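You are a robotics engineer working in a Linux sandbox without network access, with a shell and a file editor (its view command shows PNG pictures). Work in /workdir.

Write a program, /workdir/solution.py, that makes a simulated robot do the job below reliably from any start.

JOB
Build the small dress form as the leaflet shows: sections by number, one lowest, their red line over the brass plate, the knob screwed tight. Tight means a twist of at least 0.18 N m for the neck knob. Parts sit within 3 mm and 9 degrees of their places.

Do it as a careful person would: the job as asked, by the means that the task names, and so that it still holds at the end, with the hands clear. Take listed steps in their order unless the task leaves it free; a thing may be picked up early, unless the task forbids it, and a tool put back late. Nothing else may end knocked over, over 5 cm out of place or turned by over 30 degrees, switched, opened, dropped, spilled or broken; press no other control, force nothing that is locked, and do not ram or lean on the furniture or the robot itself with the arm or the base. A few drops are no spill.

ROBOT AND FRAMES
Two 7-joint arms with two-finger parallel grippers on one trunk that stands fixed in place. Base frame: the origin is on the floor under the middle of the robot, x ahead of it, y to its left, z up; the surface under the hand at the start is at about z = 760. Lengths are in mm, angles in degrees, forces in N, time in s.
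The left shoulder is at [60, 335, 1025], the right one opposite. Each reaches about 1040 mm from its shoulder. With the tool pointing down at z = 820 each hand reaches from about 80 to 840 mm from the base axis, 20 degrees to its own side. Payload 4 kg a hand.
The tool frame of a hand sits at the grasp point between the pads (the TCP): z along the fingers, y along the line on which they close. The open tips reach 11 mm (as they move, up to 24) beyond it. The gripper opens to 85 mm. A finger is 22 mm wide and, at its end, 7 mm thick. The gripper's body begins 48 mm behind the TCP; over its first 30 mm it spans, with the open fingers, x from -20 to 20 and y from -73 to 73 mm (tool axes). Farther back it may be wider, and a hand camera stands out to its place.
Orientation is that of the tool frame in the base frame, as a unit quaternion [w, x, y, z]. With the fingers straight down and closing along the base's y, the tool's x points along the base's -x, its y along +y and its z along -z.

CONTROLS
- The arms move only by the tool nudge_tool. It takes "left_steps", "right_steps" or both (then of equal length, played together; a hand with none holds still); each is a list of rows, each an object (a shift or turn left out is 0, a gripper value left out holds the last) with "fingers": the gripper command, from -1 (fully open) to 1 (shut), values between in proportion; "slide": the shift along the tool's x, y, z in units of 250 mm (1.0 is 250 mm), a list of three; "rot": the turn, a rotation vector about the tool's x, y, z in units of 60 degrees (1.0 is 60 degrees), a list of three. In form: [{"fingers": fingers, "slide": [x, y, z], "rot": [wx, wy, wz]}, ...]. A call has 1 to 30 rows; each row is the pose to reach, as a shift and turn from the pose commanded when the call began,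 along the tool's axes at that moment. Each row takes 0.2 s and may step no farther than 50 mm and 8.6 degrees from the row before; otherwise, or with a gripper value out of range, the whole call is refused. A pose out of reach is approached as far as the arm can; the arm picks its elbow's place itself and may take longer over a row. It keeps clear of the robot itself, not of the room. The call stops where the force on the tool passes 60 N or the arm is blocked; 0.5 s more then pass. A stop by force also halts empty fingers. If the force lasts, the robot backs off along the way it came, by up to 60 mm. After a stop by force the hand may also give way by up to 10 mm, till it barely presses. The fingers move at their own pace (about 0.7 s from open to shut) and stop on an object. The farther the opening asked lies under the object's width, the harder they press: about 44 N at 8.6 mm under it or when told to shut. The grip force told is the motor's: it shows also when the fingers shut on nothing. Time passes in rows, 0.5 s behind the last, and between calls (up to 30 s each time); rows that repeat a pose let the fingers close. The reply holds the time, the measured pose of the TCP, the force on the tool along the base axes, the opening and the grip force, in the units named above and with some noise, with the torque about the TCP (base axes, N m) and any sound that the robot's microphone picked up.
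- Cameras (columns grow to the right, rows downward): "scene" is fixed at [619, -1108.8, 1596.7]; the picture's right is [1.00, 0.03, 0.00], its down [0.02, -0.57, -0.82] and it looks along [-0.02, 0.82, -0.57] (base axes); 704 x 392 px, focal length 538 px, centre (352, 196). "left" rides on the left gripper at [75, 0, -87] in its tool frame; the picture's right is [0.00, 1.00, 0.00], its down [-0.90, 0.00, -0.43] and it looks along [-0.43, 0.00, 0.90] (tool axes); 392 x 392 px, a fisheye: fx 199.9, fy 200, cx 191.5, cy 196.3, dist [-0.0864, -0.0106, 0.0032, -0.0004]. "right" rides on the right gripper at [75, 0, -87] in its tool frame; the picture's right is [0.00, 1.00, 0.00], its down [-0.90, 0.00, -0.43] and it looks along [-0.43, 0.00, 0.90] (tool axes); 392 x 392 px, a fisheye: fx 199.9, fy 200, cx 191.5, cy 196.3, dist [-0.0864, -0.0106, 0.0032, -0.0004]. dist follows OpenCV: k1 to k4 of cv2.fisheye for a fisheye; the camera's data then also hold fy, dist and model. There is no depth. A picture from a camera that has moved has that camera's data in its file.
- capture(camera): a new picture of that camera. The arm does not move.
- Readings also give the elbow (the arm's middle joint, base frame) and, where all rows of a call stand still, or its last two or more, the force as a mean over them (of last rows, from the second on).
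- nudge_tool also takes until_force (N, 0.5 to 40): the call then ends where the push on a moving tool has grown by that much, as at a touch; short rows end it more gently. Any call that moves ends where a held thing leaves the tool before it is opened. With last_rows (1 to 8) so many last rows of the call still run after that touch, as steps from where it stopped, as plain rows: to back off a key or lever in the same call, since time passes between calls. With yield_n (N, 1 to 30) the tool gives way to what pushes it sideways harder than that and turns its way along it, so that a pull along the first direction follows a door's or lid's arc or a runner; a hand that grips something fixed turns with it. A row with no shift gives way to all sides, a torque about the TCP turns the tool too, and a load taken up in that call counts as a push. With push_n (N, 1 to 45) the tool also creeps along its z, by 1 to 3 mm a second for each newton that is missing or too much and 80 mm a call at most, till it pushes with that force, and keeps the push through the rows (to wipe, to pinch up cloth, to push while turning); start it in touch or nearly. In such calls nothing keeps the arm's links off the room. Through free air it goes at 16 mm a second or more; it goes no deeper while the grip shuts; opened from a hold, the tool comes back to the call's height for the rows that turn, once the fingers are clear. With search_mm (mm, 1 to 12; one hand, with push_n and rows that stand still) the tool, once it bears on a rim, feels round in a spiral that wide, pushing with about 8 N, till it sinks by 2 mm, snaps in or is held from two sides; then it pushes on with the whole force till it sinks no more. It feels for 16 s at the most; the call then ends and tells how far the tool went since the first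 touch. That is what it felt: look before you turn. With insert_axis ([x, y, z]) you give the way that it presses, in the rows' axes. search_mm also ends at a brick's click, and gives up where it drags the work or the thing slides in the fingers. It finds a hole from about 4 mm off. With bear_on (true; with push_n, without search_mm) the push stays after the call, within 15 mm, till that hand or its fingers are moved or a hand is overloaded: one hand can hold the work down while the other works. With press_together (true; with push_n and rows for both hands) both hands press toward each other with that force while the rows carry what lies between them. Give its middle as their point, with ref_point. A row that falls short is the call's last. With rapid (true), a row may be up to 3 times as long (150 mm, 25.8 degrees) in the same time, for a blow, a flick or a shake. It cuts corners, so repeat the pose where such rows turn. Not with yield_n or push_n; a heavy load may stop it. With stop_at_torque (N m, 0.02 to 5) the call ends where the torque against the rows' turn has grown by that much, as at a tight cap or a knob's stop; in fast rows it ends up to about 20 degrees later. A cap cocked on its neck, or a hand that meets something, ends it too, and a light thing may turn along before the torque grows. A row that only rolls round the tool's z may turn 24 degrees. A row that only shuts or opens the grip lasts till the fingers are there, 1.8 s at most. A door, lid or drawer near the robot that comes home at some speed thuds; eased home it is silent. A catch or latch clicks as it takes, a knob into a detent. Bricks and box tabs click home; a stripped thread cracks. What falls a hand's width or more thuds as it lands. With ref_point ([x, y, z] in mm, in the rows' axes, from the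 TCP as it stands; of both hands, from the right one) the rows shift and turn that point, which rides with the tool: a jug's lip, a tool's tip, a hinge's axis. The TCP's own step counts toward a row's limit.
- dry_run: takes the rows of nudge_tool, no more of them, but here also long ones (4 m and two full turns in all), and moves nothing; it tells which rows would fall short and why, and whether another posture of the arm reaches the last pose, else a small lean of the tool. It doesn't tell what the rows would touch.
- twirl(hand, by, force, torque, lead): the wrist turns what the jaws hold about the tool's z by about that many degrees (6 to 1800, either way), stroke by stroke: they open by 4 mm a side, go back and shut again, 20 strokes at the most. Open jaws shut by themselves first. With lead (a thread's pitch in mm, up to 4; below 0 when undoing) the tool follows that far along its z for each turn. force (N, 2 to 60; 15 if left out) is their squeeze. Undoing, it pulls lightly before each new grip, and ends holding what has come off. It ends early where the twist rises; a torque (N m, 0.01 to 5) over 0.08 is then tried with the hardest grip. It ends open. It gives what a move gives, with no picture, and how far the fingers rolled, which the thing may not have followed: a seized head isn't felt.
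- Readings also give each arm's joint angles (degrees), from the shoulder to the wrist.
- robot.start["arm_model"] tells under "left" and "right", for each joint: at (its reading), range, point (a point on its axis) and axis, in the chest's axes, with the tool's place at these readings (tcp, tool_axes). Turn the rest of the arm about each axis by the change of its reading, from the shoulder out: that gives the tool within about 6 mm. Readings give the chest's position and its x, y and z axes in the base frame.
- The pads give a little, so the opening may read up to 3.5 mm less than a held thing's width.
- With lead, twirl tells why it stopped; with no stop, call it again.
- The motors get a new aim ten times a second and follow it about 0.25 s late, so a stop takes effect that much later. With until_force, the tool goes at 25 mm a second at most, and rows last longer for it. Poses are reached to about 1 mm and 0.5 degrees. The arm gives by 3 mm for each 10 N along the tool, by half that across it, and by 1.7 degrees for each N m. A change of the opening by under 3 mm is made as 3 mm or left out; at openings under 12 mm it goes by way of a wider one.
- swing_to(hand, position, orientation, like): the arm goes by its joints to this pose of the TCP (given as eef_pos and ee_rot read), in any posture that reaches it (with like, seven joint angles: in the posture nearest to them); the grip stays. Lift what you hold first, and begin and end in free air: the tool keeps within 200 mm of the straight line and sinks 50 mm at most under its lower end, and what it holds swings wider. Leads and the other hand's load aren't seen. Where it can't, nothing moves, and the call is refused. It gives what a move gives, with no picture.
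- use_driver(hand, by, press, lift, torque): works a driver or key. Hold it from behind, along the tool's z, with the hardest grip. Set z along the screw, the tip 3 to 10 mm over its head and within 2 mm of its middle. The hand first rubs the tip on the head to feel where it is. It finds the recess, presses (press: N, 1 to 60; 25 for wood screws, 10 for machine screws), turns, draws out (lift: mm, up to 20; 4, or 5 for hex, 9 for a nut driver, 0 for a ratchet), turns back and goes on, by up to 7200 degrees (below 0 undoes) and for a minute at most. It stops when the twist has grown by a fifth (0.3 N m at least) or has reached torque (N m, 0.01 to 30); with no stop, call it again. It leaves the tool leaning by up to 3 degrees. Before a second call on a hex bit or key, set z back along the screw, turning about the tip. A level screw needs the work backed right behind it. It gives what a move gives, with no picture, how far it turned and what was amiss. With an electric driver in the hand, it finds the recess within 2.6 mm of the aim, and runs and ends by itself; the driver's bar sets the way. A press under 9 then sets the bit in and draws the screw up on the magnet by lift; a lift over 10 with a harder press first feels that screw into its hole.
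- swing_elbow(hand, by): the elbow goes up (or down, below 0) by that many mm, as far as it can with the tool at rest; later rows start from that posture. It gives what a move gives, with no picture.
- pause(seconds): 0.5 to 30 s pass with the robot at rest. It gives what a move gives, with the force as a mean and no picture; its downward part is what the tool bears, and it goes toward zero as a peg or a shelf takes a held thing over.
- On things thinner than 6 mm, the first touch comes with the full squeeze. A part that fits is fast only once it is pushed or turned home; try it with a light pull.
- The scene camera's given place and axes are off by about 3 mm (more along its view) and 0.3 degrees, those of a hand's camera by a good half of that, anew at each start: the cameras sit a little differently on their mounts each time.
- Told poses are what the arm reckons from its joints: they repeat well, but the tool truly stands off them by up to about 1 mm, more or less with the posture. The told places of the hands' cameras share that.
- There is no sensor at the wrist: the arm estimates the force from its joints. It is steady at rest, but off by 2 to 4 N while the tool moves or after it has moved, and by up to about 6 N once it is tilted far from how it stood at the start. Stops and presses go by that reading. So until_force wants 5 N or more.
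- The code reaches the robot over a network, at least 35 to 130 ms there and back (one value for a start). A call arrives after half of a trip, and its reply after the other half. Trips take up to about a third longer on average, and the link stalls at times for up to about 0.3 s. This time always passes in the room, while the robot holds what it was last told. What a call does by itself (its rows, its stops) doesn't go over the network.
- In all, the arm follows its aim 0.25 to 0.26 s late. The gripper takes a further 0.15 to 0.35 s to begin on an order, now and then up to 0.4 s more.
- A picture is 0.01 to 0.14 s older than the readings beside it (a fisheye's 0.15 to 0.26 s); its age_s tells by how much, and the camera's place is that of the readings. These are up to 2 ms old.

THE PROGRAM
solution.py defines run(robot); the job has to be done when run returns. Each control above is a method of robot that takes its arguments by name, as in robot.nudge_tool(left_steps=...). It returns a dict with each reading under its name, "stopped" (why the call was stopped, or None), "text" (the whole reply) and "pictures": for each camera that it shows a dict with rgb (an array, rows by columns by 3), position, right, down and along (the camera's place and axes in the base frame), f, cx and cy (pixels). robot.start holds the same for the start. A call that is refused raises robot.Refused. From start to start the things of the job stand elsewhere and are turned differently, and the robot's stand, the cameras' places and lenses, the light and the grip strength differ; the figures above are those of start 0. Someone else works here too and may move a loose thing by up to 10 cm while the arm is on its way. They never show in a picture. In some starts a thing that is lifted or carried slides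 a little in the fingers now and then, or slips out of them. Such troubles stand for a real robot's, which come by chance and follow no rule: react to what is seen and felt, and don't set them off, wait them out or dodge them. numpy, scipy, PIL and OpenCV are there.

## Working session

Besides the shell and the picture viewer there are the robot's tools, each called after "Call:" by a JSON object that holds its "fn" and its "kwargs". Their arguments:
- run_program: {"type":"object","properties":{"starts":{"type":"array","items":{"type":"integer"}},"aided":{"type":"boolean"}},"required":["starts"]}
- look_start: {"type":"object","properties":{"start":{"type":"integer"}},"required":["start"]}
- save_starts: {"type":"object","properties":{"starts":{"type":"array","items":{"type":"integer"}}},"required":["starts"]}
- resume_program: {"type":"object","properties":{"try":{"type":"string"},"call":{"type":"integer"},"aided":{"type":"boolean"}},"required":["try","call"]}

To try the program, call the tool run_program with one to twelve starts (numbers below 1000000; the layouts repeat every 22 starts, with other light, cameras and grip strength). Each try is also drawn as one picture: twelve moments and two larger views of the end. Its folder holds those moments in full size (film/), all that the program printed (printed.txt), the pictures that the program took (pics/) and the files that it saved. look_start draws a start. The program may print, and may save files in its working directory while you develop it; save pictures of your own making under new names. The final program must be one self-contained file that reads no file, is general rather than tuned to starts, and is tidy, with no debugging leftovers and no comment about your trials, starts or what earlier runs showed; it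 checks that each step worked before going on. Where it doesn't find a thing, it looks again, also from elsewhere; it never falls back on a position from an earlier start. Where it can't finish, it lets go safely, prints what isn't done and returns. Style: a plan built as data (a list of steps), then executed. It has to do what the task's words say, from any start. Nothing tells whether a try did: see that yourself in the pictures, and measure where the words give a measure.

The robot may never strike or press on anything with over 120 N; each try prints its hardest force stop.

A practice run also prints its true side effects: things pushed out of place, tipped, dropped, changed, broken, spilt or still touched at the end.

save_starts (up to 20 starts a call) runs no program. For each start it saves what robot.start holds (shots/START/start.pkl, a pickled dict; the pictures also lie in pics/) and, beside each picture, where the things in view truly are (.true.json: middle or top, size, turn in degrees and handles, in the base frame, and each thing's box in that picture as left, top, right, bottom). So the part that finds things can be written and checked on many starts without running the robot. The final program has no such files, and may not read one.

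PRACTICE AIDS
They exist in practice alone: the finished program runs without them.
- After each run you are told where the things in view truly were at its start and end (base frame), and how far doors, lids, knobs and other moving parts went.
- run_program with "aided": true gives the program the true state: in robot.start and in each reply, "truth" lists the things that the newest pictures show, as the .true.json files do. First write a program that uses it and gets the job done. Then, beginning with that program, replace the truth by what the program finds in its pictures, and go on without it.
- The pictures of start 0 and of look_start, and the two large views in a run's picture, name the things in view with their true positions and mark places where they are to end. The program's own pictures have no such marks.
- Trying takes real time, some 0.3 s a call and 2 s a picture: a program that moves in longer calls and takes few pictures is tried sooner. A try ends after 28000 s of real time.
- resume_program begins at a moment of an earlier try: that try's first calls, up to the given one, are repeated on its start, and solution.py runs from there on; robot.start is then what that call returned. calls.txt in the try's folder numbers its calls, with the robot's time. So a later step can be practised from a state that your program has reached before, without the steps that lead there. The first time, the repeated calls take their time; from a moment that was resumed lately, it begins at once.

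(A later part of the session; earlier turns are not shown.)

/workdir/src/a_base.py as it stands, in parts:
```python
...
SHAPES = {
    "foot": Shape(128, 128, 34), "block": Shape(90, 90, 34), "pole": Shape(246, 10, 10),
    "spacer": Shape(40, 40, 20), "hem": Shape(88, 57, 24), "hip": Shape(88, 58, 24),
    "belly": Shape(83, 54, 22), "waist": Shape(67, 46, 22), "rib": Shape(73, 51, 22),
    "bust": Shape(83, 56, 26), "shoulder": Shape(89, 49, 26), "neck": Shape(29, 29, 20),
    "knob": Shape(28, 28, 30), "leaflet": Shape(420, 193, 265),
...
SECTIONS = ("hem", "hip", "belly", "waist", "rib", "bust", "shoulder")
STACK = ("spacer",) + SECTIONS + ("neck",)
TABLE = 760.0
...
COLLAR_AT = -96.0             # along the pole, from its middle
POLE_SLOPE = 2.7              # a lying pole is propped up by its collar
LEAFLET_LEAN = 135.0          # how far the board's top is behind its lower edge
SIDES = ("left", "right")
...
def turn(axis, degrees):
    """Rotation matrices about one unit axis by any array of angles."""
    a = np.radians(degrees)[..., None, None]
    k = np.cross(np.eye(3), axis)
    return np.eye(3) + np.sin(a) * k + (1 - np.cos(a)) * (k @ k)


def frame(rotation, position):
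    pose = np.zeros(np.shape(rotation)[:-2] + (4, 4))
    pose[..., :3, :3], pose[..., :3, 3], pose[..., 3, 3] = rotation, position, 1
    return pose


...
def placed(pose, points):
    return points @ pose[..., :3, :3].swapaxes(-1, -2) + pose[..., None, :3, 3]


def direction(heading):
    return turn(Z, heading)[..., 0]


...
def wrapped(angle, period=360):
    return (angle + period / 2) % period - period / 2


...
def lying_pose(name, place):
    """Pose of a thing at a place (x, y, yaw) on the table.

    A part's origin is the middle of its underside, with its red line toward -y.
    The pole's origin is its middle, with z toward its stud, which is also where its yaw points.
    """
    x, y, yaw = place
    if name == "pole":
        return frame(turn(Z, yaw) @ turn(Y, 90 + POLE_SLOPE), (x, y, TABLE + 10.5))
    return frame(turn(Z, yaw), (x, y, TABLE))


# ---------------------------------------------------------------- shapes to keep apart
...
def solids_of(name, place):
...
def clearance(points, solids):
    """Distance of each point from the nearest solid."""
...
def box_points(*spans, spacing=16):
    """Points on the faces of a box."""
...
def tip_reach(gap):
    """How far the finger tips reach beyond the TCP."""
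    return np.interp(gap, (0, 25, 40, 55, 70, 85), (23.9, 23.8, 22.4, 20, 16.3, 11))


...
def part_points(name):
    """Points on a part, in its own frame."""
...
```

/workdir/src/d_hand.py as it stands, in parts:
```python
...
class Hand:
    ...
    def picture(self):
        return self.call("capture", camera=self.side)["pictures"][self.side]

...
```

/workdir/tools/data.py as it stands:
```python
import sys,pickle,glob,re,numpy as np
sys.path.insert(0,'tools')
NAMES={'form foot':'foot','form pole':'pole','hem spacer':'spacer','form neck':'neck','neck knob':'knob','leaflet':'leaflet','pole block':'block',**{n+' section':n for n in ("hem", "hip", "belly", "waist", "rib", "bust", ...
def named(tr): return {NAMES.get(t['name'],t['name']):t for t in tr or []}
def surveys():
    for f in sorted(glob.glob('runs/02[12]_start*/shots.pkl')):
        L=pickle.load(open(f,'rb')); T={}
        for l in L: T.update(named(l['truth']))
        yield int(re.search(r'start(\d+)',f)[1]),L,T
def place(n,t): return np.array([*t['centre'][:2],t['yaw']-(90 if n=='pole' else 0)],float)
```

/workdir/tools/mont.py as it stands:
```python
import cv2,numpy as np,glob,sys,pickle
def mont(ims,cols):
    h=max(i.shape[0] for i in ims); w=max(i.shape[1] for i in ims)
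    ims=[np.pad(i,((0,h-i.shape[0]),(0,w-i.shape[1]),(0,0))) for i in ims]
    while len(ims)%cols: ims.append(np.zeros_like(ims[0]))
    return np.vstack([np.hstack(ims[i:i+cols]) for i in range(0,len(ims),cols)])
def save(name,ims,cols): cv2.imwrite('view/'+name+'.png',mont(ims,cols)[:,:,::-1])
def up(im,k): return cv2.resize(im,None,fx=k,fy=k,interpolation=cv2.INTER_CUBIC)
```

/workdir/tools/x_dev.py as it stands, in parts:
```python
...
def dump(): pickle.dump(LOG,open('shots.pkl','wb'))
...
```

View /workdir/view/a.png

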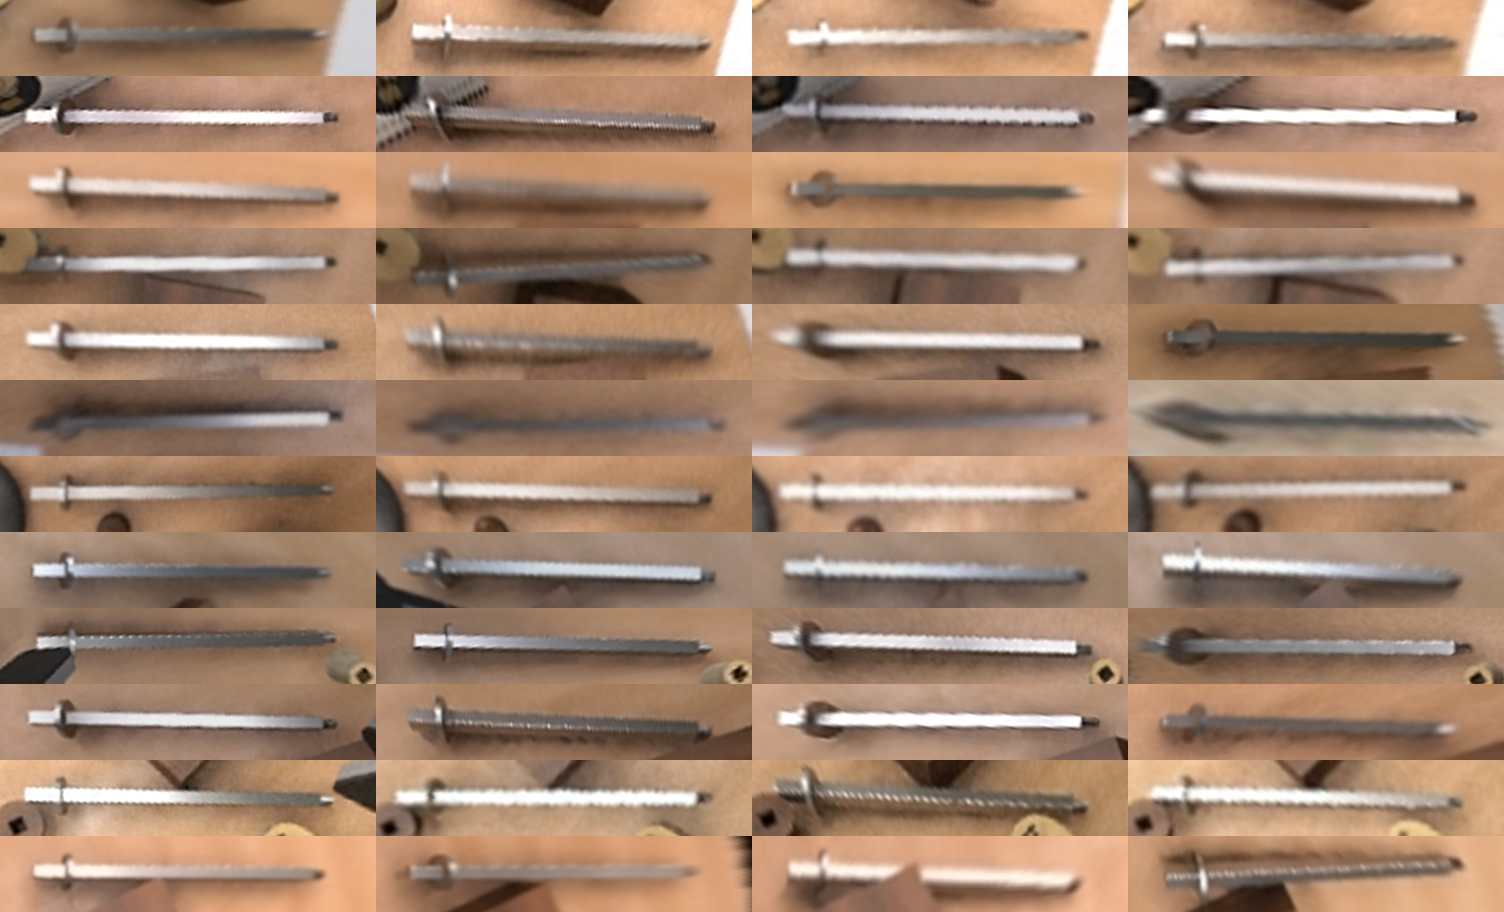

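View /workdir/view/b.png

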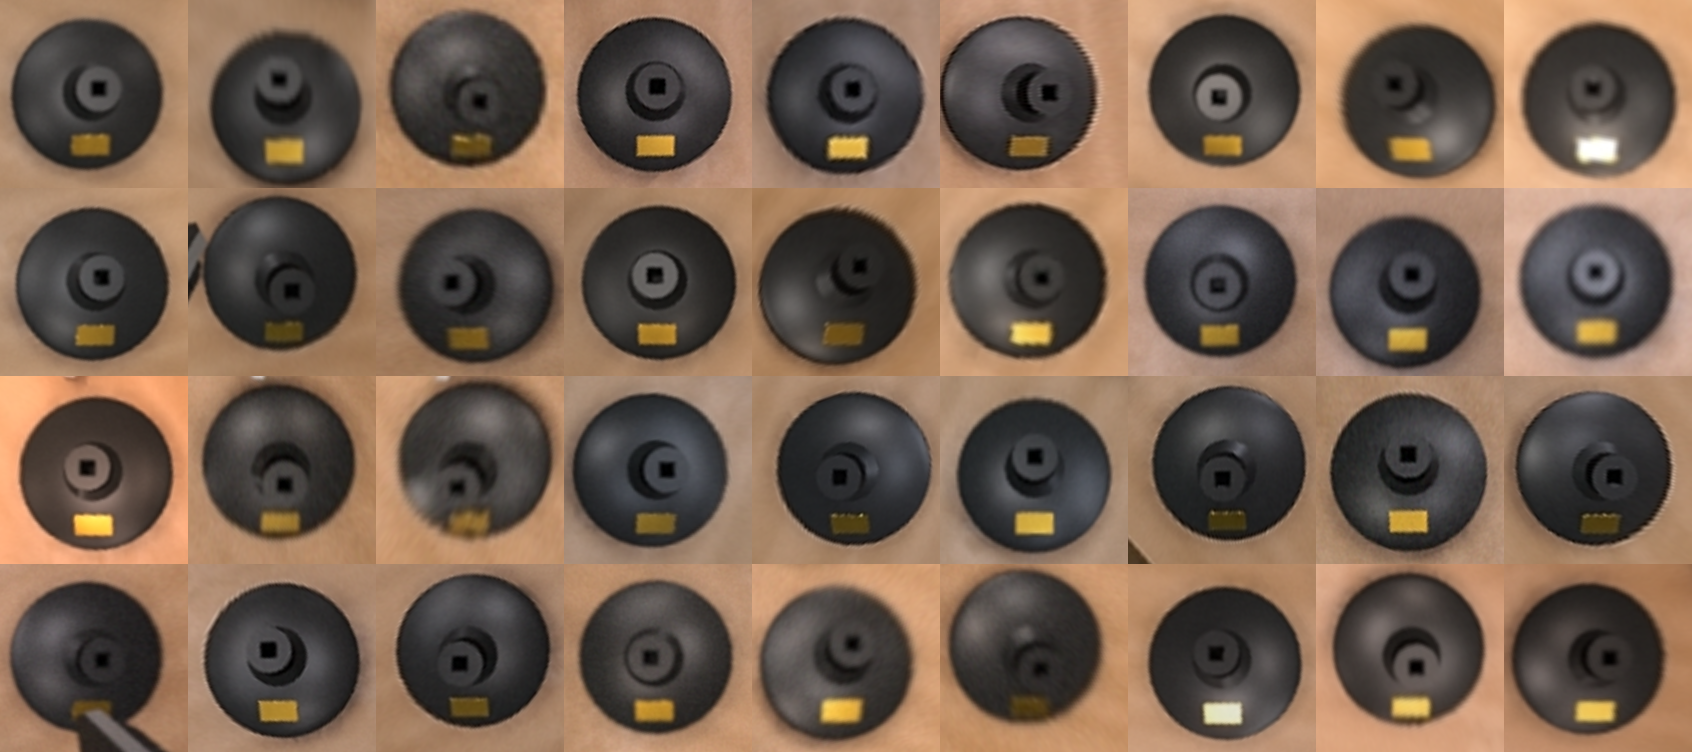

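```bash
cd /workdir && cat > src/e_see.py <<'E'
# ---------------------------------------------------------------- how the things look

# A cue is a set of points on a thing, in its own frame.  With a pattern, the picture's values there should
# follow that pattern.  Without, the points come in pairs, and the first of a pair should have the higher value.
Cue = namedtuple("Cue", "channel points pattern combine", defaults=(None, np.max))

TOP_FACES = {"hem": (44, 28.5), "hip": (41.8, 27.5), "belly": (33.7, 23.2), "waist": (32, 22.8),
             "rib": (36.3, 25.3), "bust": (41.5, 24.1), "shoulder": (26.5, 15.3)}
DIGITS = {      # strokes, from the hole's middle
    "hem": [(15, 3.8), (19.2, 6.4), (19.2, -6.1), (14.7, -6.1), (23.6, -6.1)],
    "hip": [(15.2, 3.3), (16.5, 5.6), (19, 6.3), (21.7, 5.4), (22.5, 3), (21.3, 0.5), (16.5, -3.5), (15.2, -6),
            (23.5, -6)],
    "belly": [(15, 3.8), (16.5, 5.7), (19, 6.3), (21.7, 5.4), (22.4, 3.2), (21, 0.8), (18, 0.3), (21.3, -0.5),
              (22.8, -3), (21.8, -5.4), (19, -6.3), (16.3, -5.6), (15, -3.5)],
    "waist": [(21.2, -6.7), (21.2, 6.5), (20, 6.3), (14.5, -3), (24, -3)],
    "rib": [(22.7, 6.2), (16.3, 6.2), (15.8, 0.3), (19.5, 1.7), (22, 0.6), (23, -2.2), (22, -5.2), (19, -6.3),
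            (16.3, -5.5), (15.2, -3.8)],
    "bust": [(22.3, 4.5), (19.5, 6.3), (16.7, 5), (15.3, 0), (16.3, -4.7), (19, -6.3), (21.8, -5.2), (22.8, -2.3),
             (22, 0.5), (19.5, 1.6), (15.8, -0.5)],
    "shoulder": [(13, 4.3), (19.3, 4.3), (16.8, -0.5), (15.7, -5)],
}
HOLE = 11.0


def grid_points(xs, ys, z):
    return np.stack(np.meshgrid(xs, ys, [z]), -1).reshape(-1, 3)


def outline(half_x, half_y, z, power=2.0, margin=1.8, count=36):
    """Pairs of points inside and outside a superellipse."""
    ring = direction((np.arange(count) + 0.5) * 360 / count)
    ring /= (np.abs(ring) ** power).sum(1, keepdims=True) ** (1 / power)
    normal = np.sign(ring) * np.abs(ring) ** (power - 1) / (half_x, half_y, 1)
    normal *= margin / np.linalg.norm(normal, axis=1, keepdims=True)
    edge = ring * (half_x, half_y, 0) + z * Z
    return np.array([[edge - normal], [edge + normal]])


def hole_cue(z):
    points = grid_points(*[np.linspace(-8.4, 8.4, 13)] * 2, z)
    return Cue("light", points, -np.prod(1 + np.tanh((HOLE / 2 - np.abs(points[:, :2])) / 1.2), axis=1))


def digit_cue(name):
    corners = np.array(DIGITS[name])
    ink = np.linspace(corners[:-1], corners[1:], 12).reshape(-1, 2)
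    points = grid_points(*[np.arange(low - 2.5, high + 3, 1.4) for low, high in zip(ink.min(0), ink.max(0))],
                         SHAPES[name].height)
    distance = np.linalg.norm(points[:, None, :2] - ink, axis=2).min(1)
    return Cue("light", points, -np.exp(-(distance / 1.9) ** 2))


def pole_cues():
    """Its top is greyer than the table on both sides and beyond its ends; its collar stands out from it."""
    top = np.linspace(-119, 109, 30)[:, None] * Z - 5 * X
    ends = grid_points([-5], (-2.5, 0, 2.5), 0)
    rim = 12.5 * direction(np.array([105, 125, 235, 255])) + COLLAR_AT * Z
    return [Cue("grey", np.array([[top - 2.5 * Y, top + 2.5 * Y], [top - 9 * Y, top + 9 * Y]]), None, np.min),
            Cue("grey", np.array([[np.vstack([ends - 119 * Z, ends + 109 * Z])],
                                  [np.vstack([ends - 127 * Z, ends * (0, 3, 0) + 126 * Z])]])),
            Cue("edge", np.array([[rim, rim], [rim + 16 * Z, rim - 16 * Z]]), None, np.min)]


def leaflet_board(points):
    """Points on the leaflet's board, given across it and up it from its middle."""
    _, width, height = SHAPES["leaflet"]
    up = np.array([0, LEAFLET_LEAN, height]) / np.hypot(LEAFLET_LEAN, height)
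    return points[..., :1] * X + points[..., 1:2] * up + (0, (LEAFLET_LEAN - width) / 2, height / 2)


@lru_cache(maxsize=None)
def cues_of(name):
    length, _, height = SHAPES[name]
    if name in SECTIONS:
        return [hole_cue(height), digit_cue(name), Cue("light", outline(*TOP_FACES[name], height, 2.4))]
    if name == "neck":
        return [hole_cue(height), Cue("light", outline(11.7, 11.7, height))]
    if name in ("spacer", "block"):
        rim = outline(length / 2, length / 2, height, 2 if name == "spacer" else 12, 2.5)
        return [hole_cue(height), Cue("light", rim[::-1])]
    if name == "foot":
        return [hole_cue(height), Cue("light", outline(63, 63, 6, margin=4)[::-1]),
                Cue("yellow", outline(15, 7.5, 17, 8, 2.5, 24) - 43 * Y)]
    if name == "knob":
        return [Cue("shade", np.concatenate([outline(14, 14, z, margin=2.5) for z in (1, 15)], 1))]
    if name == "pole":
        return pole_cues()
    return [Cue("grey", leaflet_board(outline(length / 2, 148, 0, 12, margin))) for margin in (6, 25)]


# ---------------------------------------------------------------- pictures

class View:
    """A picture with its camera.  Whatever hides the table is blanked out."""

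    CONTRAST = {"light": 0.07, "shade": 0.3, "grey": 0.15, "yellow": 0.25, "edge": 0.05}

    def __init__(self, camera, picture, mount):
        self.camera, self.picture, self.mount = camera, picture, mount
        self.told_axes = np.array([picture["right"], picture["down"], picture["along"]], float)
        red, green, blue = np.log(picture["rgb"].astype(np.float32) + 12).transpose(2, 0, 1)
        slopes = [ndimage.gaussian_gradient_magnitude(layer, 0.7) for layer in (green, blue - red)]
        self.channels = {"light": green, "shade": -green, "grey": cv2.GaussianBlur(blue - red, (0, 0), 0.6),
                         "yellow": 2 * green - 1.5 * blue, "edge": slopes[0] + slopes[1]}
        self.fisheye = picture.get("model") == "fisheye"
        if self.fisheye:
            rows, columns = np.indices(green.shape)
            self.blank(np.hypot(rows - picture["cy"], columns - picture["cx"]) > 188)

    @property
    def position(self):
        return self.picture["position"] + self.mount[:3] @ self.told_axes

    @property
    def axes(self):
        return Rotation.from_rotvec(self.mount[3:] @ self.told_axes).apply(self.told_axes)

    def blank(self, mask):
        for layer in self.channels.values():
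            layer[mask] = np.nan

    def hide(self, points):
        """Blanks out what lies behind the convex body that these points span."""
        mask = np.zeros(self.picture["rgb"].shape[:2], np.uint8)
        pixels = np.clip(np.stack(self.project(points), -1), -2000, 2000)
        cv2.fillConvexPoly(mask, cv2.convexHull(pixels.round().astype(np.int32)), 1)
        self.blank(mask > 0)

    def project(self, points):
        x, y, z = np.moveaxis(((points - self.position) @ self.axes.T).astype(np.float32), -1, 0)
        if self.fisheye:
            radius = np.hypot(x, y) + 1e-6
            angle = np.minimum(np.arctan2(radius, z), 1.5)
            k1, k2, k3, k4 = map(float, self.picture["dist"])
            square = angle * angle
            scale = angle * (1 + square * (k1 + square * (k2 + square * (k3 + square * k4)))) / radius
        else:
            scale = 1 / np.maximum(z, 1)
        focal_x, focal_y = float(self.picture["f"]), float(self.picture.get("fy", self.picture["f"]))
        return float(self.picture["cx"]) + focal_x * scale * x, float(self.picture["cy"]) + focal_y * scale * y

    def sample(self, channel, points):
        """Values at points (any number of rows of them); NaN where they are not seen."""
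        columns, rows = self.project(points.reshape(len(points), -1, 3))
        values = cv2.remap(self.channels[channel], columns, rows, cv2.INTER_LINEAR, borderValue=np.nan)
        return values.reshape(points.shape[:-1])

    def sharpness(self, points):
        """Pixels to a square mm of a level face."""
        offset = self.position - points
        return self.picture["f"] ** 2 * offset[..., 2] / np.linalg.norm(offset, axis=-1) ** 3

    def agreement(self, cue, poses):
        """How well a cue is borne out for each pose of its thing: 1 at best, and less if much of it is hidden."""
        values = self.sample(cue.channel, placed(poses, cue.points.reshape(-1, 3)))
        if cue.pattern is None:
            high, low = np.moveaxis(values.reshape(len(poses), *cue.points.shape[:-1]), 1, 0)
            steps = cue.combine(high - low, axis=1)
            steps /= np.hypot(steps, self.CONTRAST[cue.channel])
            return np.nansum(steps, 1) / np.maximum(np.isfinite(steps).sum(1), 0.7 * steps.shape[1])
        seen = np.isfinite(values)
        count = np.maximum(seen.sum(1, keepdims=True), 1)
        values, pattern = np.exp(np.nan_to_num(values)) * seen, cue.pattern * seen
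        level = values.sum(1, keepdims=True) / count + 1
        values, pattern = (values / level - 1) * seen, (pattern - pattern.sum(1, keepdims=True) / count) * seen
        spread = np.sqrt(((values ** 2).sum(1) + 0.03 ** 2 * count[:, 0]) * (pattern ** 2).sum(1)) + 1e-6
        return (values * pattern).sum(1) / spread * np.minimum(seen.mean(1) / 0.6, 1)

    def score(self, cues, poses):
        return np.mean([self.agreement(cue, poses) for cue in cues], axis=0)


def climbed(score, start, steps, rounds=4):
    """The best values near the start, and their score, by a search with shrinking steps."""
    moves = np.array(list(product(*[(0, -step, step) if step else (0,) for step in steps])))
    best = np.array(start, float)
    for _ in range(rounds):
        for _ in range(6):
            scores = score(best + moves)
            best += moves[scores.argmax()]
            if scores.argmax() == 0:
                break
        moves = moves / 2
    return best, scores.max()


def fitted(views, name, place, steps, rounds=4):
    """The place near a guess at which the thing suits the views best, and its score."""
    weights = [view.sharpness(np.append(place[:2], TABLE)) for view in views]
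    return climbed(lambda places: np.average([view.score(cues_of(name), lying_pose(name, places.T)) for view in views],
                                             axis=0, weights=weights), place, steps, rounds)


def dark_spots(view, size, z):
    """Middles of the dark spots of about this size on the level z."""
    pitch = size / 7
    reach = np.arange(-1, 1, pitch / (1.3 * (view.position[2] - z))) * 1.3 * (view.position[2] - z)
    points = grid_points(view.position[0] + reach, view.position[1] + reach, z).reshape(len(reach), -1, 3)
    light = view.sample("light", points)
    ring = np.zeros((13, 13), np.uint8)
    cv2.circle(ring, (6, 6), 6, 1)
    smooth = cv2.blur(np.nan_to_num(light, nan=9), (3, 3))
    depth = cv2.erode(smooth, ring) - smooth
    depth[np.isnan(light)] = 0
    return points[(depth == cv2.dilate(depth, np.ones((11, 11), np.uint8))) & (depth > 0.17)]


Sighting = namedtuple("Sighting", "name place score weight view")
HOLED = STACK + ("foot", "block")


def sightings_in(view, least=0.55):
    """The things with a hole, and the knob, as far as they show in one view."""
    found = []
    for names, size, z in ((HOLED, HOLE, TABLE + 23), (("knob",), 28, TABLE + 10)):
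        for spot in dark_spots(view, size, z):
            guesses = []
            for name in names:
                top = z if name == "knob" else TABLE + SHAPES[name].height
                x, y, _ = view.position + (spot - view.position) * (top - view.position[2]) / (z - view.position[2])
                places = np.array([(x, y, yaw) for yaw in range(0, 360, 6)])
                scores = view.score(cues_of(name), lying_pose(name, places.T))
                guesses.append((scores.max(), name, places[scores.argmax()]))
            fits = [(*fitted([view], name, place, (1, 1, 3 * (name != "knob"))), name)
                    for score, name, place in sorted(guesses, key=lambda guess: -guess[0])[:4] if score > least - 0.15]
            place, score, name = max(fits, key=lambda fit: fit[1], default=(None, 0, None))
            if score > least:
                found.append(Sighting(name, place, score, view.sharpness(spot), view))
    return found
E
python3 - <<'E'
s=open('/workdir/src/a_base.py').read()
s=s.replace('''    x, y, yaw = place
    if name == "pole":
        return frame(turn(Z, yaw) @ turn(Y, 90 + POLE_SLOPE), (x, y, TABLE + 10.5))
    return frame(turn(Z, yaw), (x, y, TABLE))
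''','''    x, y, yaw = place
    origin = np.multiply.outer(x, X) + np.multiply.outer(y, Y) + TABLE * Z
    if name == "pole":
        return frame(turn(Z, yaw) @ turn(Y, 90 + POLE_SLOPE), origin + 10.5 * Z)
    return frame(turn(Z, yaw), origin)
''')
s=s.replace('"""Pose of a thing at a place (x, y, yaw) on the table.','"""Pose of a thing at a place (x, y, yaw) on the table; these may be arrays.')
open('/workdir/src/a_base.py','w').write(s)
E
cat > tools/lib.py <<'E'
import sys,glob,time; sys.path.insert(0,'tools')
for f in sorted(glob.glob('src/[a-z]_*.py')): exec(compile(open(f).read(),f,'exec'))
from data import surveys,named,pickle,place as true_place
from mont import save,up
np.set_printoptions(precision=1,suppress=True,linewidth=200)
E
cat > tools/v3.py <<'E'
exec(open('tools/lib.py').read())
def finger_hide(v,pose,gap):
    tip,pad=tip_reach(gap),gap/2
    for sgn in (1,-1):
        v.hide(placed(pose,box_points((-12,12),(pad-.5,pad+8),(tip-38,tip+1))*(1,sgn,1)))
        v.hide(placed(pose,np.concatenate([box_points((-18,18),(pad+2,pad+24),(tip-56,tip-36)),box_points((-20,20),(8,70),(-78,-55))])*(1,sgn,1)))
    v.hide(placed(pose,box_points((-38,38),(-45,45),(-80,-62))))
L=pickle.load(open('runs/014_start12/shots.pkl','rb')); ims=[]
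for l in [L[i] for i in (0,1,4,5,13,14,17)]+[next(surveys())[1][8]]:
    v=View(l['cam'],l['pic'],np.zeros(6)); finger_hide(v,l['pose'],l['gap']); im=(255*(l['pic']['rgb']/255)**.6).astype(np.uint8); m=np.isnan(v.channels['light']); im[m,0]=im[m,0]//2+100; ims.append(im)
save('a',ims,4)
E
python3 tools/v3.py
```

```text
(no output)
```

View /workdir/view/a.png

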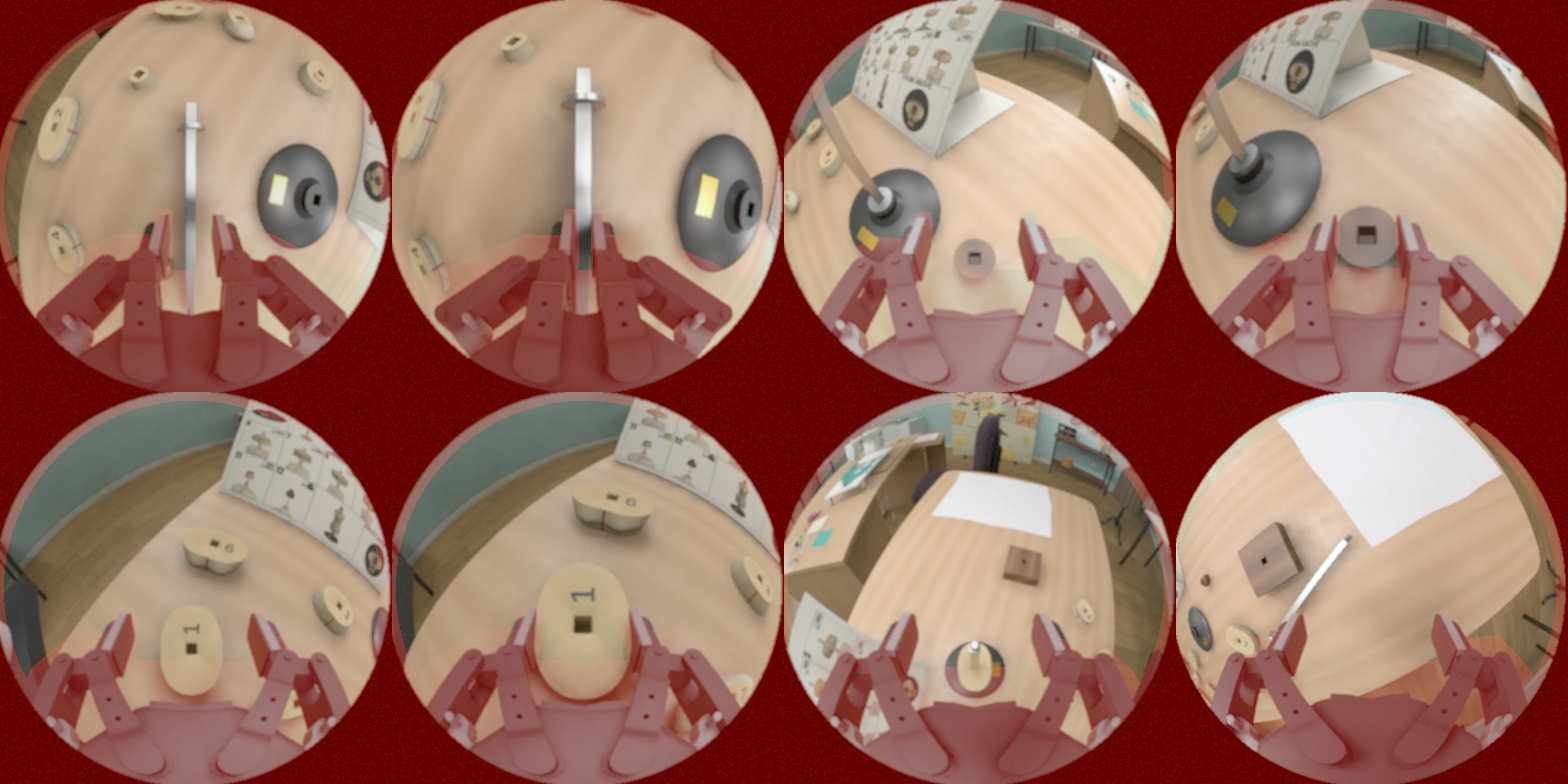

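```bash
cd /workdir && python3 - <<'E'
s=open('src/e_see.py').read()
s=s.replace('''            self.blank(np.hypot(rows - picture["cy"], columns - picture["cx"]) > 188)''','''            self.blank(np.hypot(rows - rows.mean(), columns - columns.mean()) > 0.49 * len(rows))''')
s=s.replace('''    def project(self, points):''','''    def hide_gripper(self, pose, gap):
        tip, pad = tip_reach(gap), gap / 2
        finger = box_points((-12, 12), (pad - 0.5, pad + 8), (tip - 38, tip + 1))
        lever = np.vstack([box_points((-16, 16), (pad + 2, pad + 24), (tip - 56, tip - 36)),
                           box_points((-18, 18), (8, 70), (-78, -57))])
        for body in (finger, lever, box_points((-20, 20), (0, 45), (-80, -53))):
            self.hide(placed(pose, body))
            self.hide(placed(pose, body * (1, -1, 1)))

    def project(self, points):''')
open('src/e_see.py','w').write(s)
E
cat >> tools/lib.py <<'E'
def mkview(l,T=None,mount=None):
    v=View(l['cam'],l['pic'],np.zeros(6) if mount is None else mount)
    if l['cam']!='scene': v.hide_gripper(l['pose'],l['gap'])
    if T: v.hide(placed(lying_pose('leaflet',true_place('leaflet',T['leaflet'])),leaflet_board(box_points((-215,215),(-152,152),(0,0),spacing=40))))
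    return v
E
cat > tools/v4.py <<'E'
exec(open('tools/lib.py').read())
rows=[]; t0=time.time(); nv=0
for s,L,T in surveys():
    for l in L[1:-1]:
        v=mkview(l,T); nv+=1
        for g in sightings_in(v):
            d={n:np.linalg.norm(true_place(n,T[n])[:2]-g.place[:2]) for n in HOLED+('knob',)}; n=min(d,key=d.get)
            e=g.place-true_place(n,T[n]); e[2]=wrapped(e[2],360 if n in SECTIONS+('foot',) else 90)
            rows.append((s,l['tag'],g.name,n if d[n]<14 else 'none',g.score,g.weight,e,g.place))
print('s/view',(time.time()-t0)/nv); pickle.dump(rows,open('tools/rows.pkl','wb'))
for n in HOLED+('knob',):
    ok=[r for r in rows if r[2]==n==r[3]]; bad=[r for r in rows if r[2]==n!=r[3]]
    hi=[r for r in ok if r[5]>.3]
    print(n,len(ok),'hi',len(hi),'score',np.percentile([r[4]*100 for r in hi],[0,10,50]),'yaw err',np.mean([r[6][2] for r in hi]).round(1),np.std([r[6][2] for r in hi]).round(1),'bad',len(bad),[(r[3],round(r[4],2),round(r[5],2)) for r in sorted(bad,key=lambda r:-r[4])[:4]])
E
python3 tools/v4.py 2>&1 | sed 's/np.float64//g; s/np.float32//g'
```

```text
s/view 0.40960003435611725
spacer 122 hi 20 score [66.9 73.8 87.8] yaw err 0.3 4.5 bad 294 [('none', (0.78), (0.05)), ('none', (0.78), (0.07)), ('none', (0.77), (0.34)), ('none', (0.75), (0.24))]
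hem 87 hi 25 score [88.5 90.6 93.7] yaw err -0.9 0.8 bad 2 [('hip', (0.72), (0.14)), ('none', (0.55), (0.15))]
hip 100 hi 26 score [87.6 88.6 91.2] yaw err -0.7 1.1 bad 0 []
belly 98 hi 23 score [61.9 86.5 93.3] yaw err -0.5 1.1 bad 2 [('none', (0.59), (0.09)), ('none', (0.58), (0.06))]
waist 92 hi 21 score [83.6 89.9 91.9] yaw err -0.2 1.0 bad 79 [('belly', (0.86), (0.19)), ('belly', (0.83), (0.16)), ('belly', (0.82), (0.1)), ('belly', (0.8), (0.16))]
rib 113 hi 17 score [78.  85.6 91.5] yaw err 1.3 0.9 bad 0 []
bust 88 hi 20 score [84.9 91.2 94.5] yaw err -0.0 0.9 bad 29 [('hip', (0.81), (0.09)), ('rib', (0.8), (0.14)), ('hip', (0.79), (0.16)), ('rib', (0.79), (0.14))]
shoulder 97 hi 24 score [63.5 66.2 69.6] yaw err -2.3 2.1 bad 8 [('none', (0.63), (0.13)), ('none', (0.63), (0.15)), ('none', (0.6), (0.26)), ('none', (0.58), (0.17))]
neck 120 hi 26 score [80.6 87.1 92.7] yaw err -0.1 3.0 bad 56 [('none', (0.67), (0.36)), ('none', (0.66), (0.2)), ('none', (0.66), (0.14)), ('none', (0.66), (0.15))]
foot 129 hi 23 score [64.1 94.9 98.2] yaw err -6.0 27.7 bad 15 [('none', (0.68), (0.13)), ('block', (0.64), (0.13)), ('none', (0.64), (0.11)), ('block', (0.64), (0.17))]
block 53 hi 18 score [60.1 64.5 76.4] yaw err 1.0 4.7 bad 47 [('shoulder', (0.75), (0.22)), ('shoulder', (0.75), (0.22)), ('shoulder', (0.73), (0.24)), ('foot', (0.72), (0.18))]
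knob 125 hi 20 score [82.3 87.8 91.9] yaw err -3.2 27.5 bad 491 [('none', (0.9), (0.1)), ('spacer', (0.9), (0.17)), ('spacer', (0.89), (0.19)), ('none', (0.89), (0.21))]
```

```bash
cd /workdir && python3 - <<'E'
s=open('src/e_see.py').read()
s=s.replace('''# follow that pattern.  Without, the points come in pairs, and the first of a pair should have the higher value.
Cue = namedtuple("Cue", "channel points pattern combine", defaults=(None, np.max))''','''# follow that pattern.  Without, the points come in pairs, and the first of a pair should have the higher value,
# by about the contrast or more; alternatives to a pair are combined.
Cue = namedtuple("Cue", "channel points pattern contrast combine", defaults=(None, 0.1, np.max))''')
s=s.replace('''    CONTRAST = {"light": 0.07, "shade": 0.3, "grey": 0.15, "yellow": 0.25, "edge": 0.05}

''','')
s=s.replace("self.CONTRAST[cue.channel]","cue.contrast")
s=s.replace('''"shade": -green, ''','')
s=s.replace('''None, np.min),
            Cue("grey"''','''None, 0.15, np.min),
            Cue("grey"''').replace("None, np.min)]","None, 0.05, np.min)]")
a=s.index("    if name in SECTIONS:\n        return [hole_cue"); b=s.index('    if name == "pole":\n        return pole_cues')
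s=s[:a]+'''    if name in SECTIONS:
        return [hole_cue(height), digit_cue(name), Cue("yellow", outline(*TOP_FACES[name], height, 2.4), None, 0.08)]
    if name == "neck":
        return [hole_cue(height), Cue("yellow", outline(11.7, 11.7, height))]
    if name in ("spacer", "block"):
        return [hole_cue(height), silhouette_cue(length / 2, (1, height), 2 if name == "spacer" else 20, 0.15)]
    if name == "foot":
        return [hole_cue(height), silhouette_cue(63, (1, 7), 2, 0.3),
                Cue("yellow", outline(15, 7.5, 17, 8, 2.5, 24) - 43 * Y, None, 0.25)]
    if name == "knob":
        return [silhouette_cue(length / 2, (1, 15), 2, 0.3)]
'''+s[b:]
s=s.replace('''def pole_cues():''','''def silhouette_cue(radius, levels, power, contrast):
    """A dark prism ends against the table with its lower edge on one side and its upper edge on the other."""
    rims = [outline(radius, radius, z, power, 2.5)[::-1] for z in levels]
    return Cue("light", np.concatenate(rims, axis=1), None, contrast)


def pole_cues():''')
s=s.replace('''        return np.mean([self.agreement(cue, poses) for cue in cues], axis=0)''','''        agreements = np.array([self.agreement(cue, poses) for cue in cues])
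        return 0.6 * agreements.mean(0) + 0.4 * agreements.min(0)''')
open('src/e_see.py','w').write(s)
E
sed -i 's/bad=\[r for r in rows if r\[2\]==n!=r\[3\]\]/bad=[r for r in rows if r[2]==n!=r[3] and r[5]>.2]/' tools/v4.py; python3 tools/v4.py 2>&1 | sed 's/np.float64//g; s/np.float32//g'
python3 -c "
import pickle,numpy as np
for r in pickle.load(open('/workdir/tools/rows.pkl','rb')):
    if r[5]>.3 and (r[2]==r[3] and (r[4]<.72) or r[2]!=r[3] and r[4]>.68): print(*r[:4],round(r[4],2),round(r[5],2),r[6].round(),r[7].round())
"
```

```text
s/view 0.35700658957163495
spacer 125 hi 20 score [82.5 86.6 90.3] yaw err 1.5 3.1 bad 91 [('none', (0.73), (0.29)), ('none', (0.72), (0.31)), ('none', (0.71), (0.35)), ('waist', (0.71), (0.25))]
hem 83 hi 25 score [85.8 87.5 90. ] yaw err -0.8 0.7 bad 0 []
hip 96 hi 26 score [81.2 84.9 89. ] yaw err -0.6 0.9 bad 0 []
belly 100 hi 22 score [72.1 82.6 90.4] yaw err -0.6 1.2 bad 0 []
waist 84 hi 21 score [85.8 86.7 90.6] yaw err -0.3 1.1 bad 0 []
rib 103 hi 17 score [66.6 82.4 90.8] yaw err 1.3 0.9 bad 0 []
bust 84 hi 20 score [85.4 86.7 91.3] yaw err 0.3 1.2 bad 0 []
shoulder 97 hi 24 score [81.7 82.9 85.2] yaw err -0.9 1.3 bad 1 [('none', (0.55), (0.26))]
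neck 80 hi 26 score [71.9 74.3 82.9] yaw err -0.8 3.5 bad 8 [('none', (0.61), (0.29)), ('none', (0.6), (0.49)), ('none', (0.6), (0.48)), ('none', (0.6), (0.48))]
foot 122 hi 21 score [90.  93.9 95.5] yaw err 0.2 0.9 bad 0 []
block 106 hi 20 score [64.3 77.4 84.5] yaw err -0.1 0.9 bad 7 [('none', (0.6), (0.21)), ('none', (0.59), (0.4)), ('none', (0.59), (0.39)), ('none', (0.57), (0.4))]
knob 125 hi 20 score [82.3 87.8 91.9] yaw err -3.2 27.5 bad 110 [('none', (0.89), (0.21)), ('neck', (0.85), (0.29)), ('none', (0.82), (0.4)), ('foot', (0.81), (0.23))]
0 start knob neck 0.71 0.31 [-6. -4. 25.] [527. -55. 102.]
0 mid knob none 0.74 0.32 [-68. -89.  31.] [ 465. -140.   18.]
0 mid knob none 0.72 0.31 [-134.  -81.   33.] [ 492. -271.   18.]
9 mid spacer none 0.71 0.35 [ -15.   -8. -120.] [ 727. -385.   86.]
9 mid rib rib 0.67 0.33 [-3. -1. -1.] [488.  -7.  98.]
9 mid knob none 0.82 0.4 [-134.   62.   78.] [467. 295.  24.]
1 mid neck neck 0.72 0.32 [ 1.  3. -5.] [431.   6.  82.]
10 mid knob spacer 0.76 0.31 [-7.  2.  8.] [486.   3.  54.]
11 mid block block 0.64 0.51 [-0.  0. -2.] [ 857. -153.  286.]
11 mid knob spacer 0.76 0.33 [-1. 10. 25.] [ 722. -105.   42.]
13 mid spacer none 0.69 0.32 [ -27.  -11. -136.] [542. 152. 155.]
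13 mid knob none 0.7 0.34 [ -16.   -6. -126.] [ 640. -154.  168.]
17 mid spacer none 0.72 0.31 [  2. -22. -17.] [ 578. -236.  247.]
17 mid knob none 0.69 0.31 [  2. -31.  48.] [ 578. -245.  312.]
20 mid knob spacer 0.76 0.31 [  4.   9. -12.] [844. -89. 168.]
4 mid spacer none 0.69 0.3 [-28. -24.  47.] [477. 253.  -3.]
7 mid knob foot 0.74 0.32 [ -4. -10. -65.] [581. -21.  60.]
7 mid knob neck 0.73 0.37 [-4. -6. 33.] [733. -40.  42.]
```

```bash
cd /workdir && python3 - <<'E'
s=open('src/e_see.py').read()
a=s.index("def dark_spots")
s=s[:a]+'''# ---------------------------------------------------------------- finding things

Sighting = namedtuple("Sighting", "name place score weight view")
HOLED = STACK + ("foot", "block")
SURE = 0.7      # the score from which a sighting is believed


def dark_spots(view, size, z, on_table):
    """Middles of the dark spots of about this size on the level z; if asked, only those in bright surroundings."""
    reach = 1.3 * (view.position[2] - z)
    steps = np.arange(-reach, reach, size / 7)
    points = grid_points(view.position[0] + steps, view.position[1] + steps, z).reshape(len(steps), -1, 3)
    light = view.sample("light", points)
    ring = np.zeros((13, 13), np.uint8)
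    cv2.circle(ring, (6, 6), 6, 1)
    smooth = cv2.blur(np.nan_to_num(light, nan=9), (3, 3))
    around = cv2.erode(smooth, ring)
    depth = np.where(np.isnan(light), 0, around - smooth)
    spots = (depth == cv2.dilate(depth, np.ones((11, 11), np.uint8))) & (depth > 0.17)
    if on_table:
        spots &= cv2.filter2D(smooth, -1, ring / ring.sum()) > np.nanpercentile(view.channels["light"], 85) - 0.6
    return points[spots]


def sightings_in(view, least=0.55):
    """The things with a hole, and the knob, as far as they show in one view."""
    found = []
    for names, size, z in ((HOLED, HOLE, TABLE + 23), (("knob",), 28, TABLE + 10)):
        for spot in dark_spots(view, size, z, on_table="knob" in names):
            guesses = []
            for name in names:
                top = z if name == "knob" else TABLE + SHAPES[name].height
                x, y, _ = view.position + (spot - view.position) * (top - view.position[2]) / (z - view.position[2])
                places = np.array([(x, y, yaw) for yaw in range(0, 360, 6)])
                scores = view.score(cues_of(name), lying_pose(name, places.T))
                guesses.append((scores.max(), name, places[scores.argmax()]))
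            fits = [(*fitted([view], name, place, (1, 1, 3 * (name != "knob"))), name)
                    for score, name, place in sorted(guesses, key=lambda guess: -guess[0])[:4] if score > least - 0.2]
            place, score, name = max(fits, key=lambda fit: fit[1], default=(None, 0, None))
            if score > least:
                found.append(Sighting(name, place, score, view.sharpness(spot), view))
    return found


def settled(sightings):
    """For each thing, the sightings that agree on its place, the best first.  No two things share a place."""
    def worth(sighting):
        return sighting.weight * (sighting.score - 0.55) ** 2

    sightings = sorted(sightings, key=worth, reverse=True)
    groups = [[other for other in sightings if other.name == one.name
               and np.linalg.norm(other.place[:2] - one.place[:2]) < 10] for one in sightings]
    found, taken = {}, []
    for group in sorted(groups, key=lambda group: -sum(map(worth, group))):
        name, place, score, weight, _ = group[0]
        if name not in found and score > SURE and weight > 0.17 and clearance(lying_pose(name, place)[None, :3, 3], taken) > 6:
            found[name] = group
            taken += solids_of(name, place)
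    return found


def calibrate(groups, mounts):
    """Corrects the hand cameras' mounts so that all sightings of each thing fall on one place."""
    count = 12 + 2 * len(groups)
    rows = [np.diag(1 / np.tile([1.8] * 3 + [np.radians(0.2)] * 3, 2)) @ np.eye(12, count)]
    values = [-rows[0][:, :12] @ np.concatenate([mounts[side] for side in SIDES])]
    for i, group in enumerate(groups):
        for name, place, score, weight, view in group:
            if score > SURE and name != "knob":
                sight = np.append(place[:2], TABLE + SHAPES[name].height) - view.position
                onto_level = (np.eye(3) - np.outer(sight, Z) / sight[2])[:2]
                row, first = np.zeros((2, count)), 6 * SIDES.index(view.camera)
                row[:, first:first + 6] = -onto_level @ np.vstack([view.axes, np.cross(view.axes, sight)]).T
                row[:, 12 + 2 * i:14 + 2 * i] = np.eye(2)
                noise = np.hypot(0.6, 0.3 / np.sqrt(weight))
                rows.append(row / noise)
                values.append(place[:2] / noise)
    rows, values = np.vstack(rows), np.concatenate(values)
    guess = np.linalg.lstsq(rows, values)[0]
    changes = optimize.least_squares(lambda x: rows @ x - values, guess, lambda x: rows, loss="soft_l1").x
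    for side, change in zip(SIDES, changes[:12].reshape(2, 6)):
        mounts[side] += change


def sharpest(views, name, place, count):
    """The views that show most of a thing in most detail."""
    points = placed(lying_pose(name, place), part_points(name))[None]
    detail = [(np.isfinite(view.sample("light", points)) * view.sharpness(points)).mean() for view in views]
    return [views[i] for i in np.argsort(detail)[::-1][:count] if detail[i] > 0.4 * max(detail)]


def find_pole(views):
    """Place and score of the pole: the best of the grey streaks on the table, either way round."""
    pitch = 2.5
    xs, ys = np.arange(150, 1200, pitch), np.arange(-750, 750, pitch)
    points = grid_points(xs, ys, TABLE + 15).reshape(len(ys), len(xs), 3)
    streaks, weights = np.zeros((2, len(ys), len(xs)), np.float32)
    for view in views:
        grey = view.sample("grey", points)
        weight = np.isfinite(grey) * view.sharpness(points) ** 2
        ridges = cv2.morphologyEx(np.nan_to_num(grey, nan=9), cv2.MORPH_TOPHAT, np.ones((8, 8), np.uint8))
        streaks += weight * np.minimum(ridges, 0.3)
        weights += weight
    streaks /= weights + 0.003
    guesses, reach = [], int(120 / pitch)
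    for yaw in range(0, 180, 3):
        line = np.zeros((2 * reach + 1,) * 2, np.float32)
        end = reach * direction(yaw)[:2]
        cv2.line(line, np.round(reach - end).astype(int).tolist(), np.round(reach + end).astype(int).tolist(), 1)
        response = cv2.filter2D(streaks, -1, line / line.sum())
        guesses.append((response.max(), *points.reshape(-1, 3)[response.argmax(), :2], yaw))
    fits = []
    for _, x, y, yaw in sorted(guesses, reverse=True)[:5]:
        chosen = sharpest(views, "pole", (x, y, yaw), 4)
        for turned, shift in product((0, 180), (-12, 0, 12)) if chosen else ():
            start = np.append((x, y) + shift * direction(yaw)[:2], yaw + turned)
            fits.append(fitted(chosen, "pole", start, (3, 3, 1.5), 3))
    return max(fits, key=lambda fit: fit[1], default=(None, 0))


def find_leaflet(views):
    """Place and score of the leaflet, which stands facing the robot's side of the table."""
    def score(places):
        return np.mean([view.score(cues_of("leaflet"), lying_pose("leaflet", places.T)) for view in views], axis=0)

    places = np.array(list(product(range(600, 1100, 30), range(-600, 700, 30), range(-150, -29, 10))), float)
    wide = cues_of("leaflet")[1]
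    rough = np.mean([view.agreement(wide, lying_pose("leaflet", places.T)) for view in views], axis=0)
    return max((climbed(score, place, (12, 12, 4)) for place in places[np.argsort(-rough)[:5]]), key=lambda fit: fit[1])
'''
open('src/e_see.py','w').write(s)
E
cat > tools/v5.py <<'E'
exec(open('tools/lib.py').read())
E=[]
for s,L,T in surveys():
    t0=time.time()
    mounts={c:np.zeros(6) for c in ('scene',)+SIDES}
    p,sc=find_leaflet([mkview(l,None,mounts[l['cam']]) for l in L[:3]+[L[4],L[5]]]); t1=time.time()
    p0,sc0=find_leaflet([mkview(l,None,mounts[l['cam']]) for l in L[:3]])
    o=f"{s} leaf {p-true_place('leaflet',T['leaflet'])} {sc:.2f} start-only {p0-true_place('leaflet',T['leaflet'])} {sc0:.2f} {t1-t0:.0f}s"
    V=[mkview(l,T,mounts[l['cam']]) for l in L[1:3]+[L[4],L[5]]+L[7:-1]]
    F=settled([g for v in V for g in sightings_in(v)])
    def errs():
        return np.array([fitted(sharpest(V,n,g[0].place,3),n,g[0].place,(1,1,2))[0]-true_place(n,T[n]) for n,g in F.items()])[:,:2]
    e0=errs(); calibrate(list(F.values()),mounts); e1=errs(); E.append(e1); t1=time.time()
    p,sc=find_pole(V); e=p-true_place('pole',T['pole']); e[2]=wrapped(e[2]); e[:2]=e[:2]@turn(Z,p[2])[:2,:2]
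    print(o,'| missing',[n for n in HOLED+('knob',) if n not in F],'rms',np.sqrt((e0**2).sum(1).mean()).round(1),np.sqrt((e1**2).sum(1).mean()).round(1),'max',np.linalg.norm(e1,axis=1).max().round(1),list(F)[np.linalg.norm(e1,axis=1).argmax()],'mean',e1.mean(0),'| pole',e,round(sc,2),f'{time.time()-t1:.0f}s',flush=True)
E
python3 tools/v5.py
```

```text
0 leaf [ 1.5 -4.5  0.5] 0.33 start-only [-250.5 -508.5    0. ] 0.35 0s | missing [] rms 2.3 1.3 max 2.7 bust mean [0.2 1. ] | pole [-2.3 -0.2  0.4] 0.8 1s
9 leaf [-1.5 -5.   2.5] 0.32 start-only [-184.5 -635.     1.5] 0.22 0s | missing [] rms 2.3 1.4 max 3.8 bust mean [0.3 0.2] | pole [ 2.9 -1.5  0.6] 0.61 1s
1 leaf [ 0.5 -1.5  0.5] 0.40 start-only [ 3.5 -1.5  0.5] 0.28 0s | missing [] rms 1.7 1.2 max 2.9 bust mean [-0.1  0.3] | pole [ 3.4 -2.5  0.2] 0.7 1s
10 leaf [ 1.5 -3.   2. ] 0.44 start-only [ 1.5 -6.   1. ] 0.34 0s | missing [] rms 1.9 1.7 max 2.1 neck mean [-0.6 -0.8] | pole [-0.8 -0.7 -0.2] 0.77 1s
11 leaf [-3.   5.5 -0.5] 0.46 start-only [-4.5  2.5  0. ] 0.40 0s | missing [] rms 2.2 1.3 max 3.1 bust mean [0.1 0.1] | pole [ 1.1 -0.1  0.2] 0.82 1s
13 leaf [ 3.  -2.5  0.5] 0.45 start-only [-9.   3.5 -1. ] 0.32 0s | missing [] rms 2.7 1.6 max 4.3 bust mean [1.1 0.1] | pole [1.5 0.1 0.5] 0.74 1s
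17 leaf [0.5 1.5 0.5] 0.45 start-only [-4.   3.  -1.5] 0.37 0s | missing [] rms 2.4 1.5 max 2.9 bust mean [ 0.7 -0.7] | pole [3.3 0.4 0. ] 0.82 1s
20 leaf [ 6.   1.  -0.5] 0.45 start-only [ 3.   8.5 -3. ] 0.35 0s | missing [] rms 2.0 1.2 max 2.0 bust mean [-0.4 -0.4] | pole [ 1.7 -1.1  0. ] 0.61 1s
3 leaf [3. 3. 0.] 0.35 start-only [-108.  372.  -73.] 0.27 0s | missing [] rms 3.0 1.3 max 3.0 bust mean [-0.3  0.2] | pole [-0.6 -1.   0.2] 0.81 1s
4 leaf [1.  1.  0.5] 0.49 start-only [-0.5  5.5  1. ] 0.42 0s | missing [] rms 2.7 1.8 max 2.9 waist mean [-0.1  1. ] | pole [ 0.3 -0.5 -0.8] 0.8 1s
5 leaf [0.5 3.  0.5] 0.50 start-only [2. 9. 2.] 0.47 0s | missing [] rms 3.4 1.0 max 2.2 bust mean [-0.1  0.1] | pole [-47.4   0.4   0. ] 0.37 1s
7 leaf [ 3.5 -4.   1.5] 0.40 start-only [ 0.5 -5.5  2.5] 0.26 0s | missing [] rms 2.1 1.3 max 1.9 spacer mean [-0.4 -0.1] | pole [-4.  -1.2 -0.4] 0.75 1s
```

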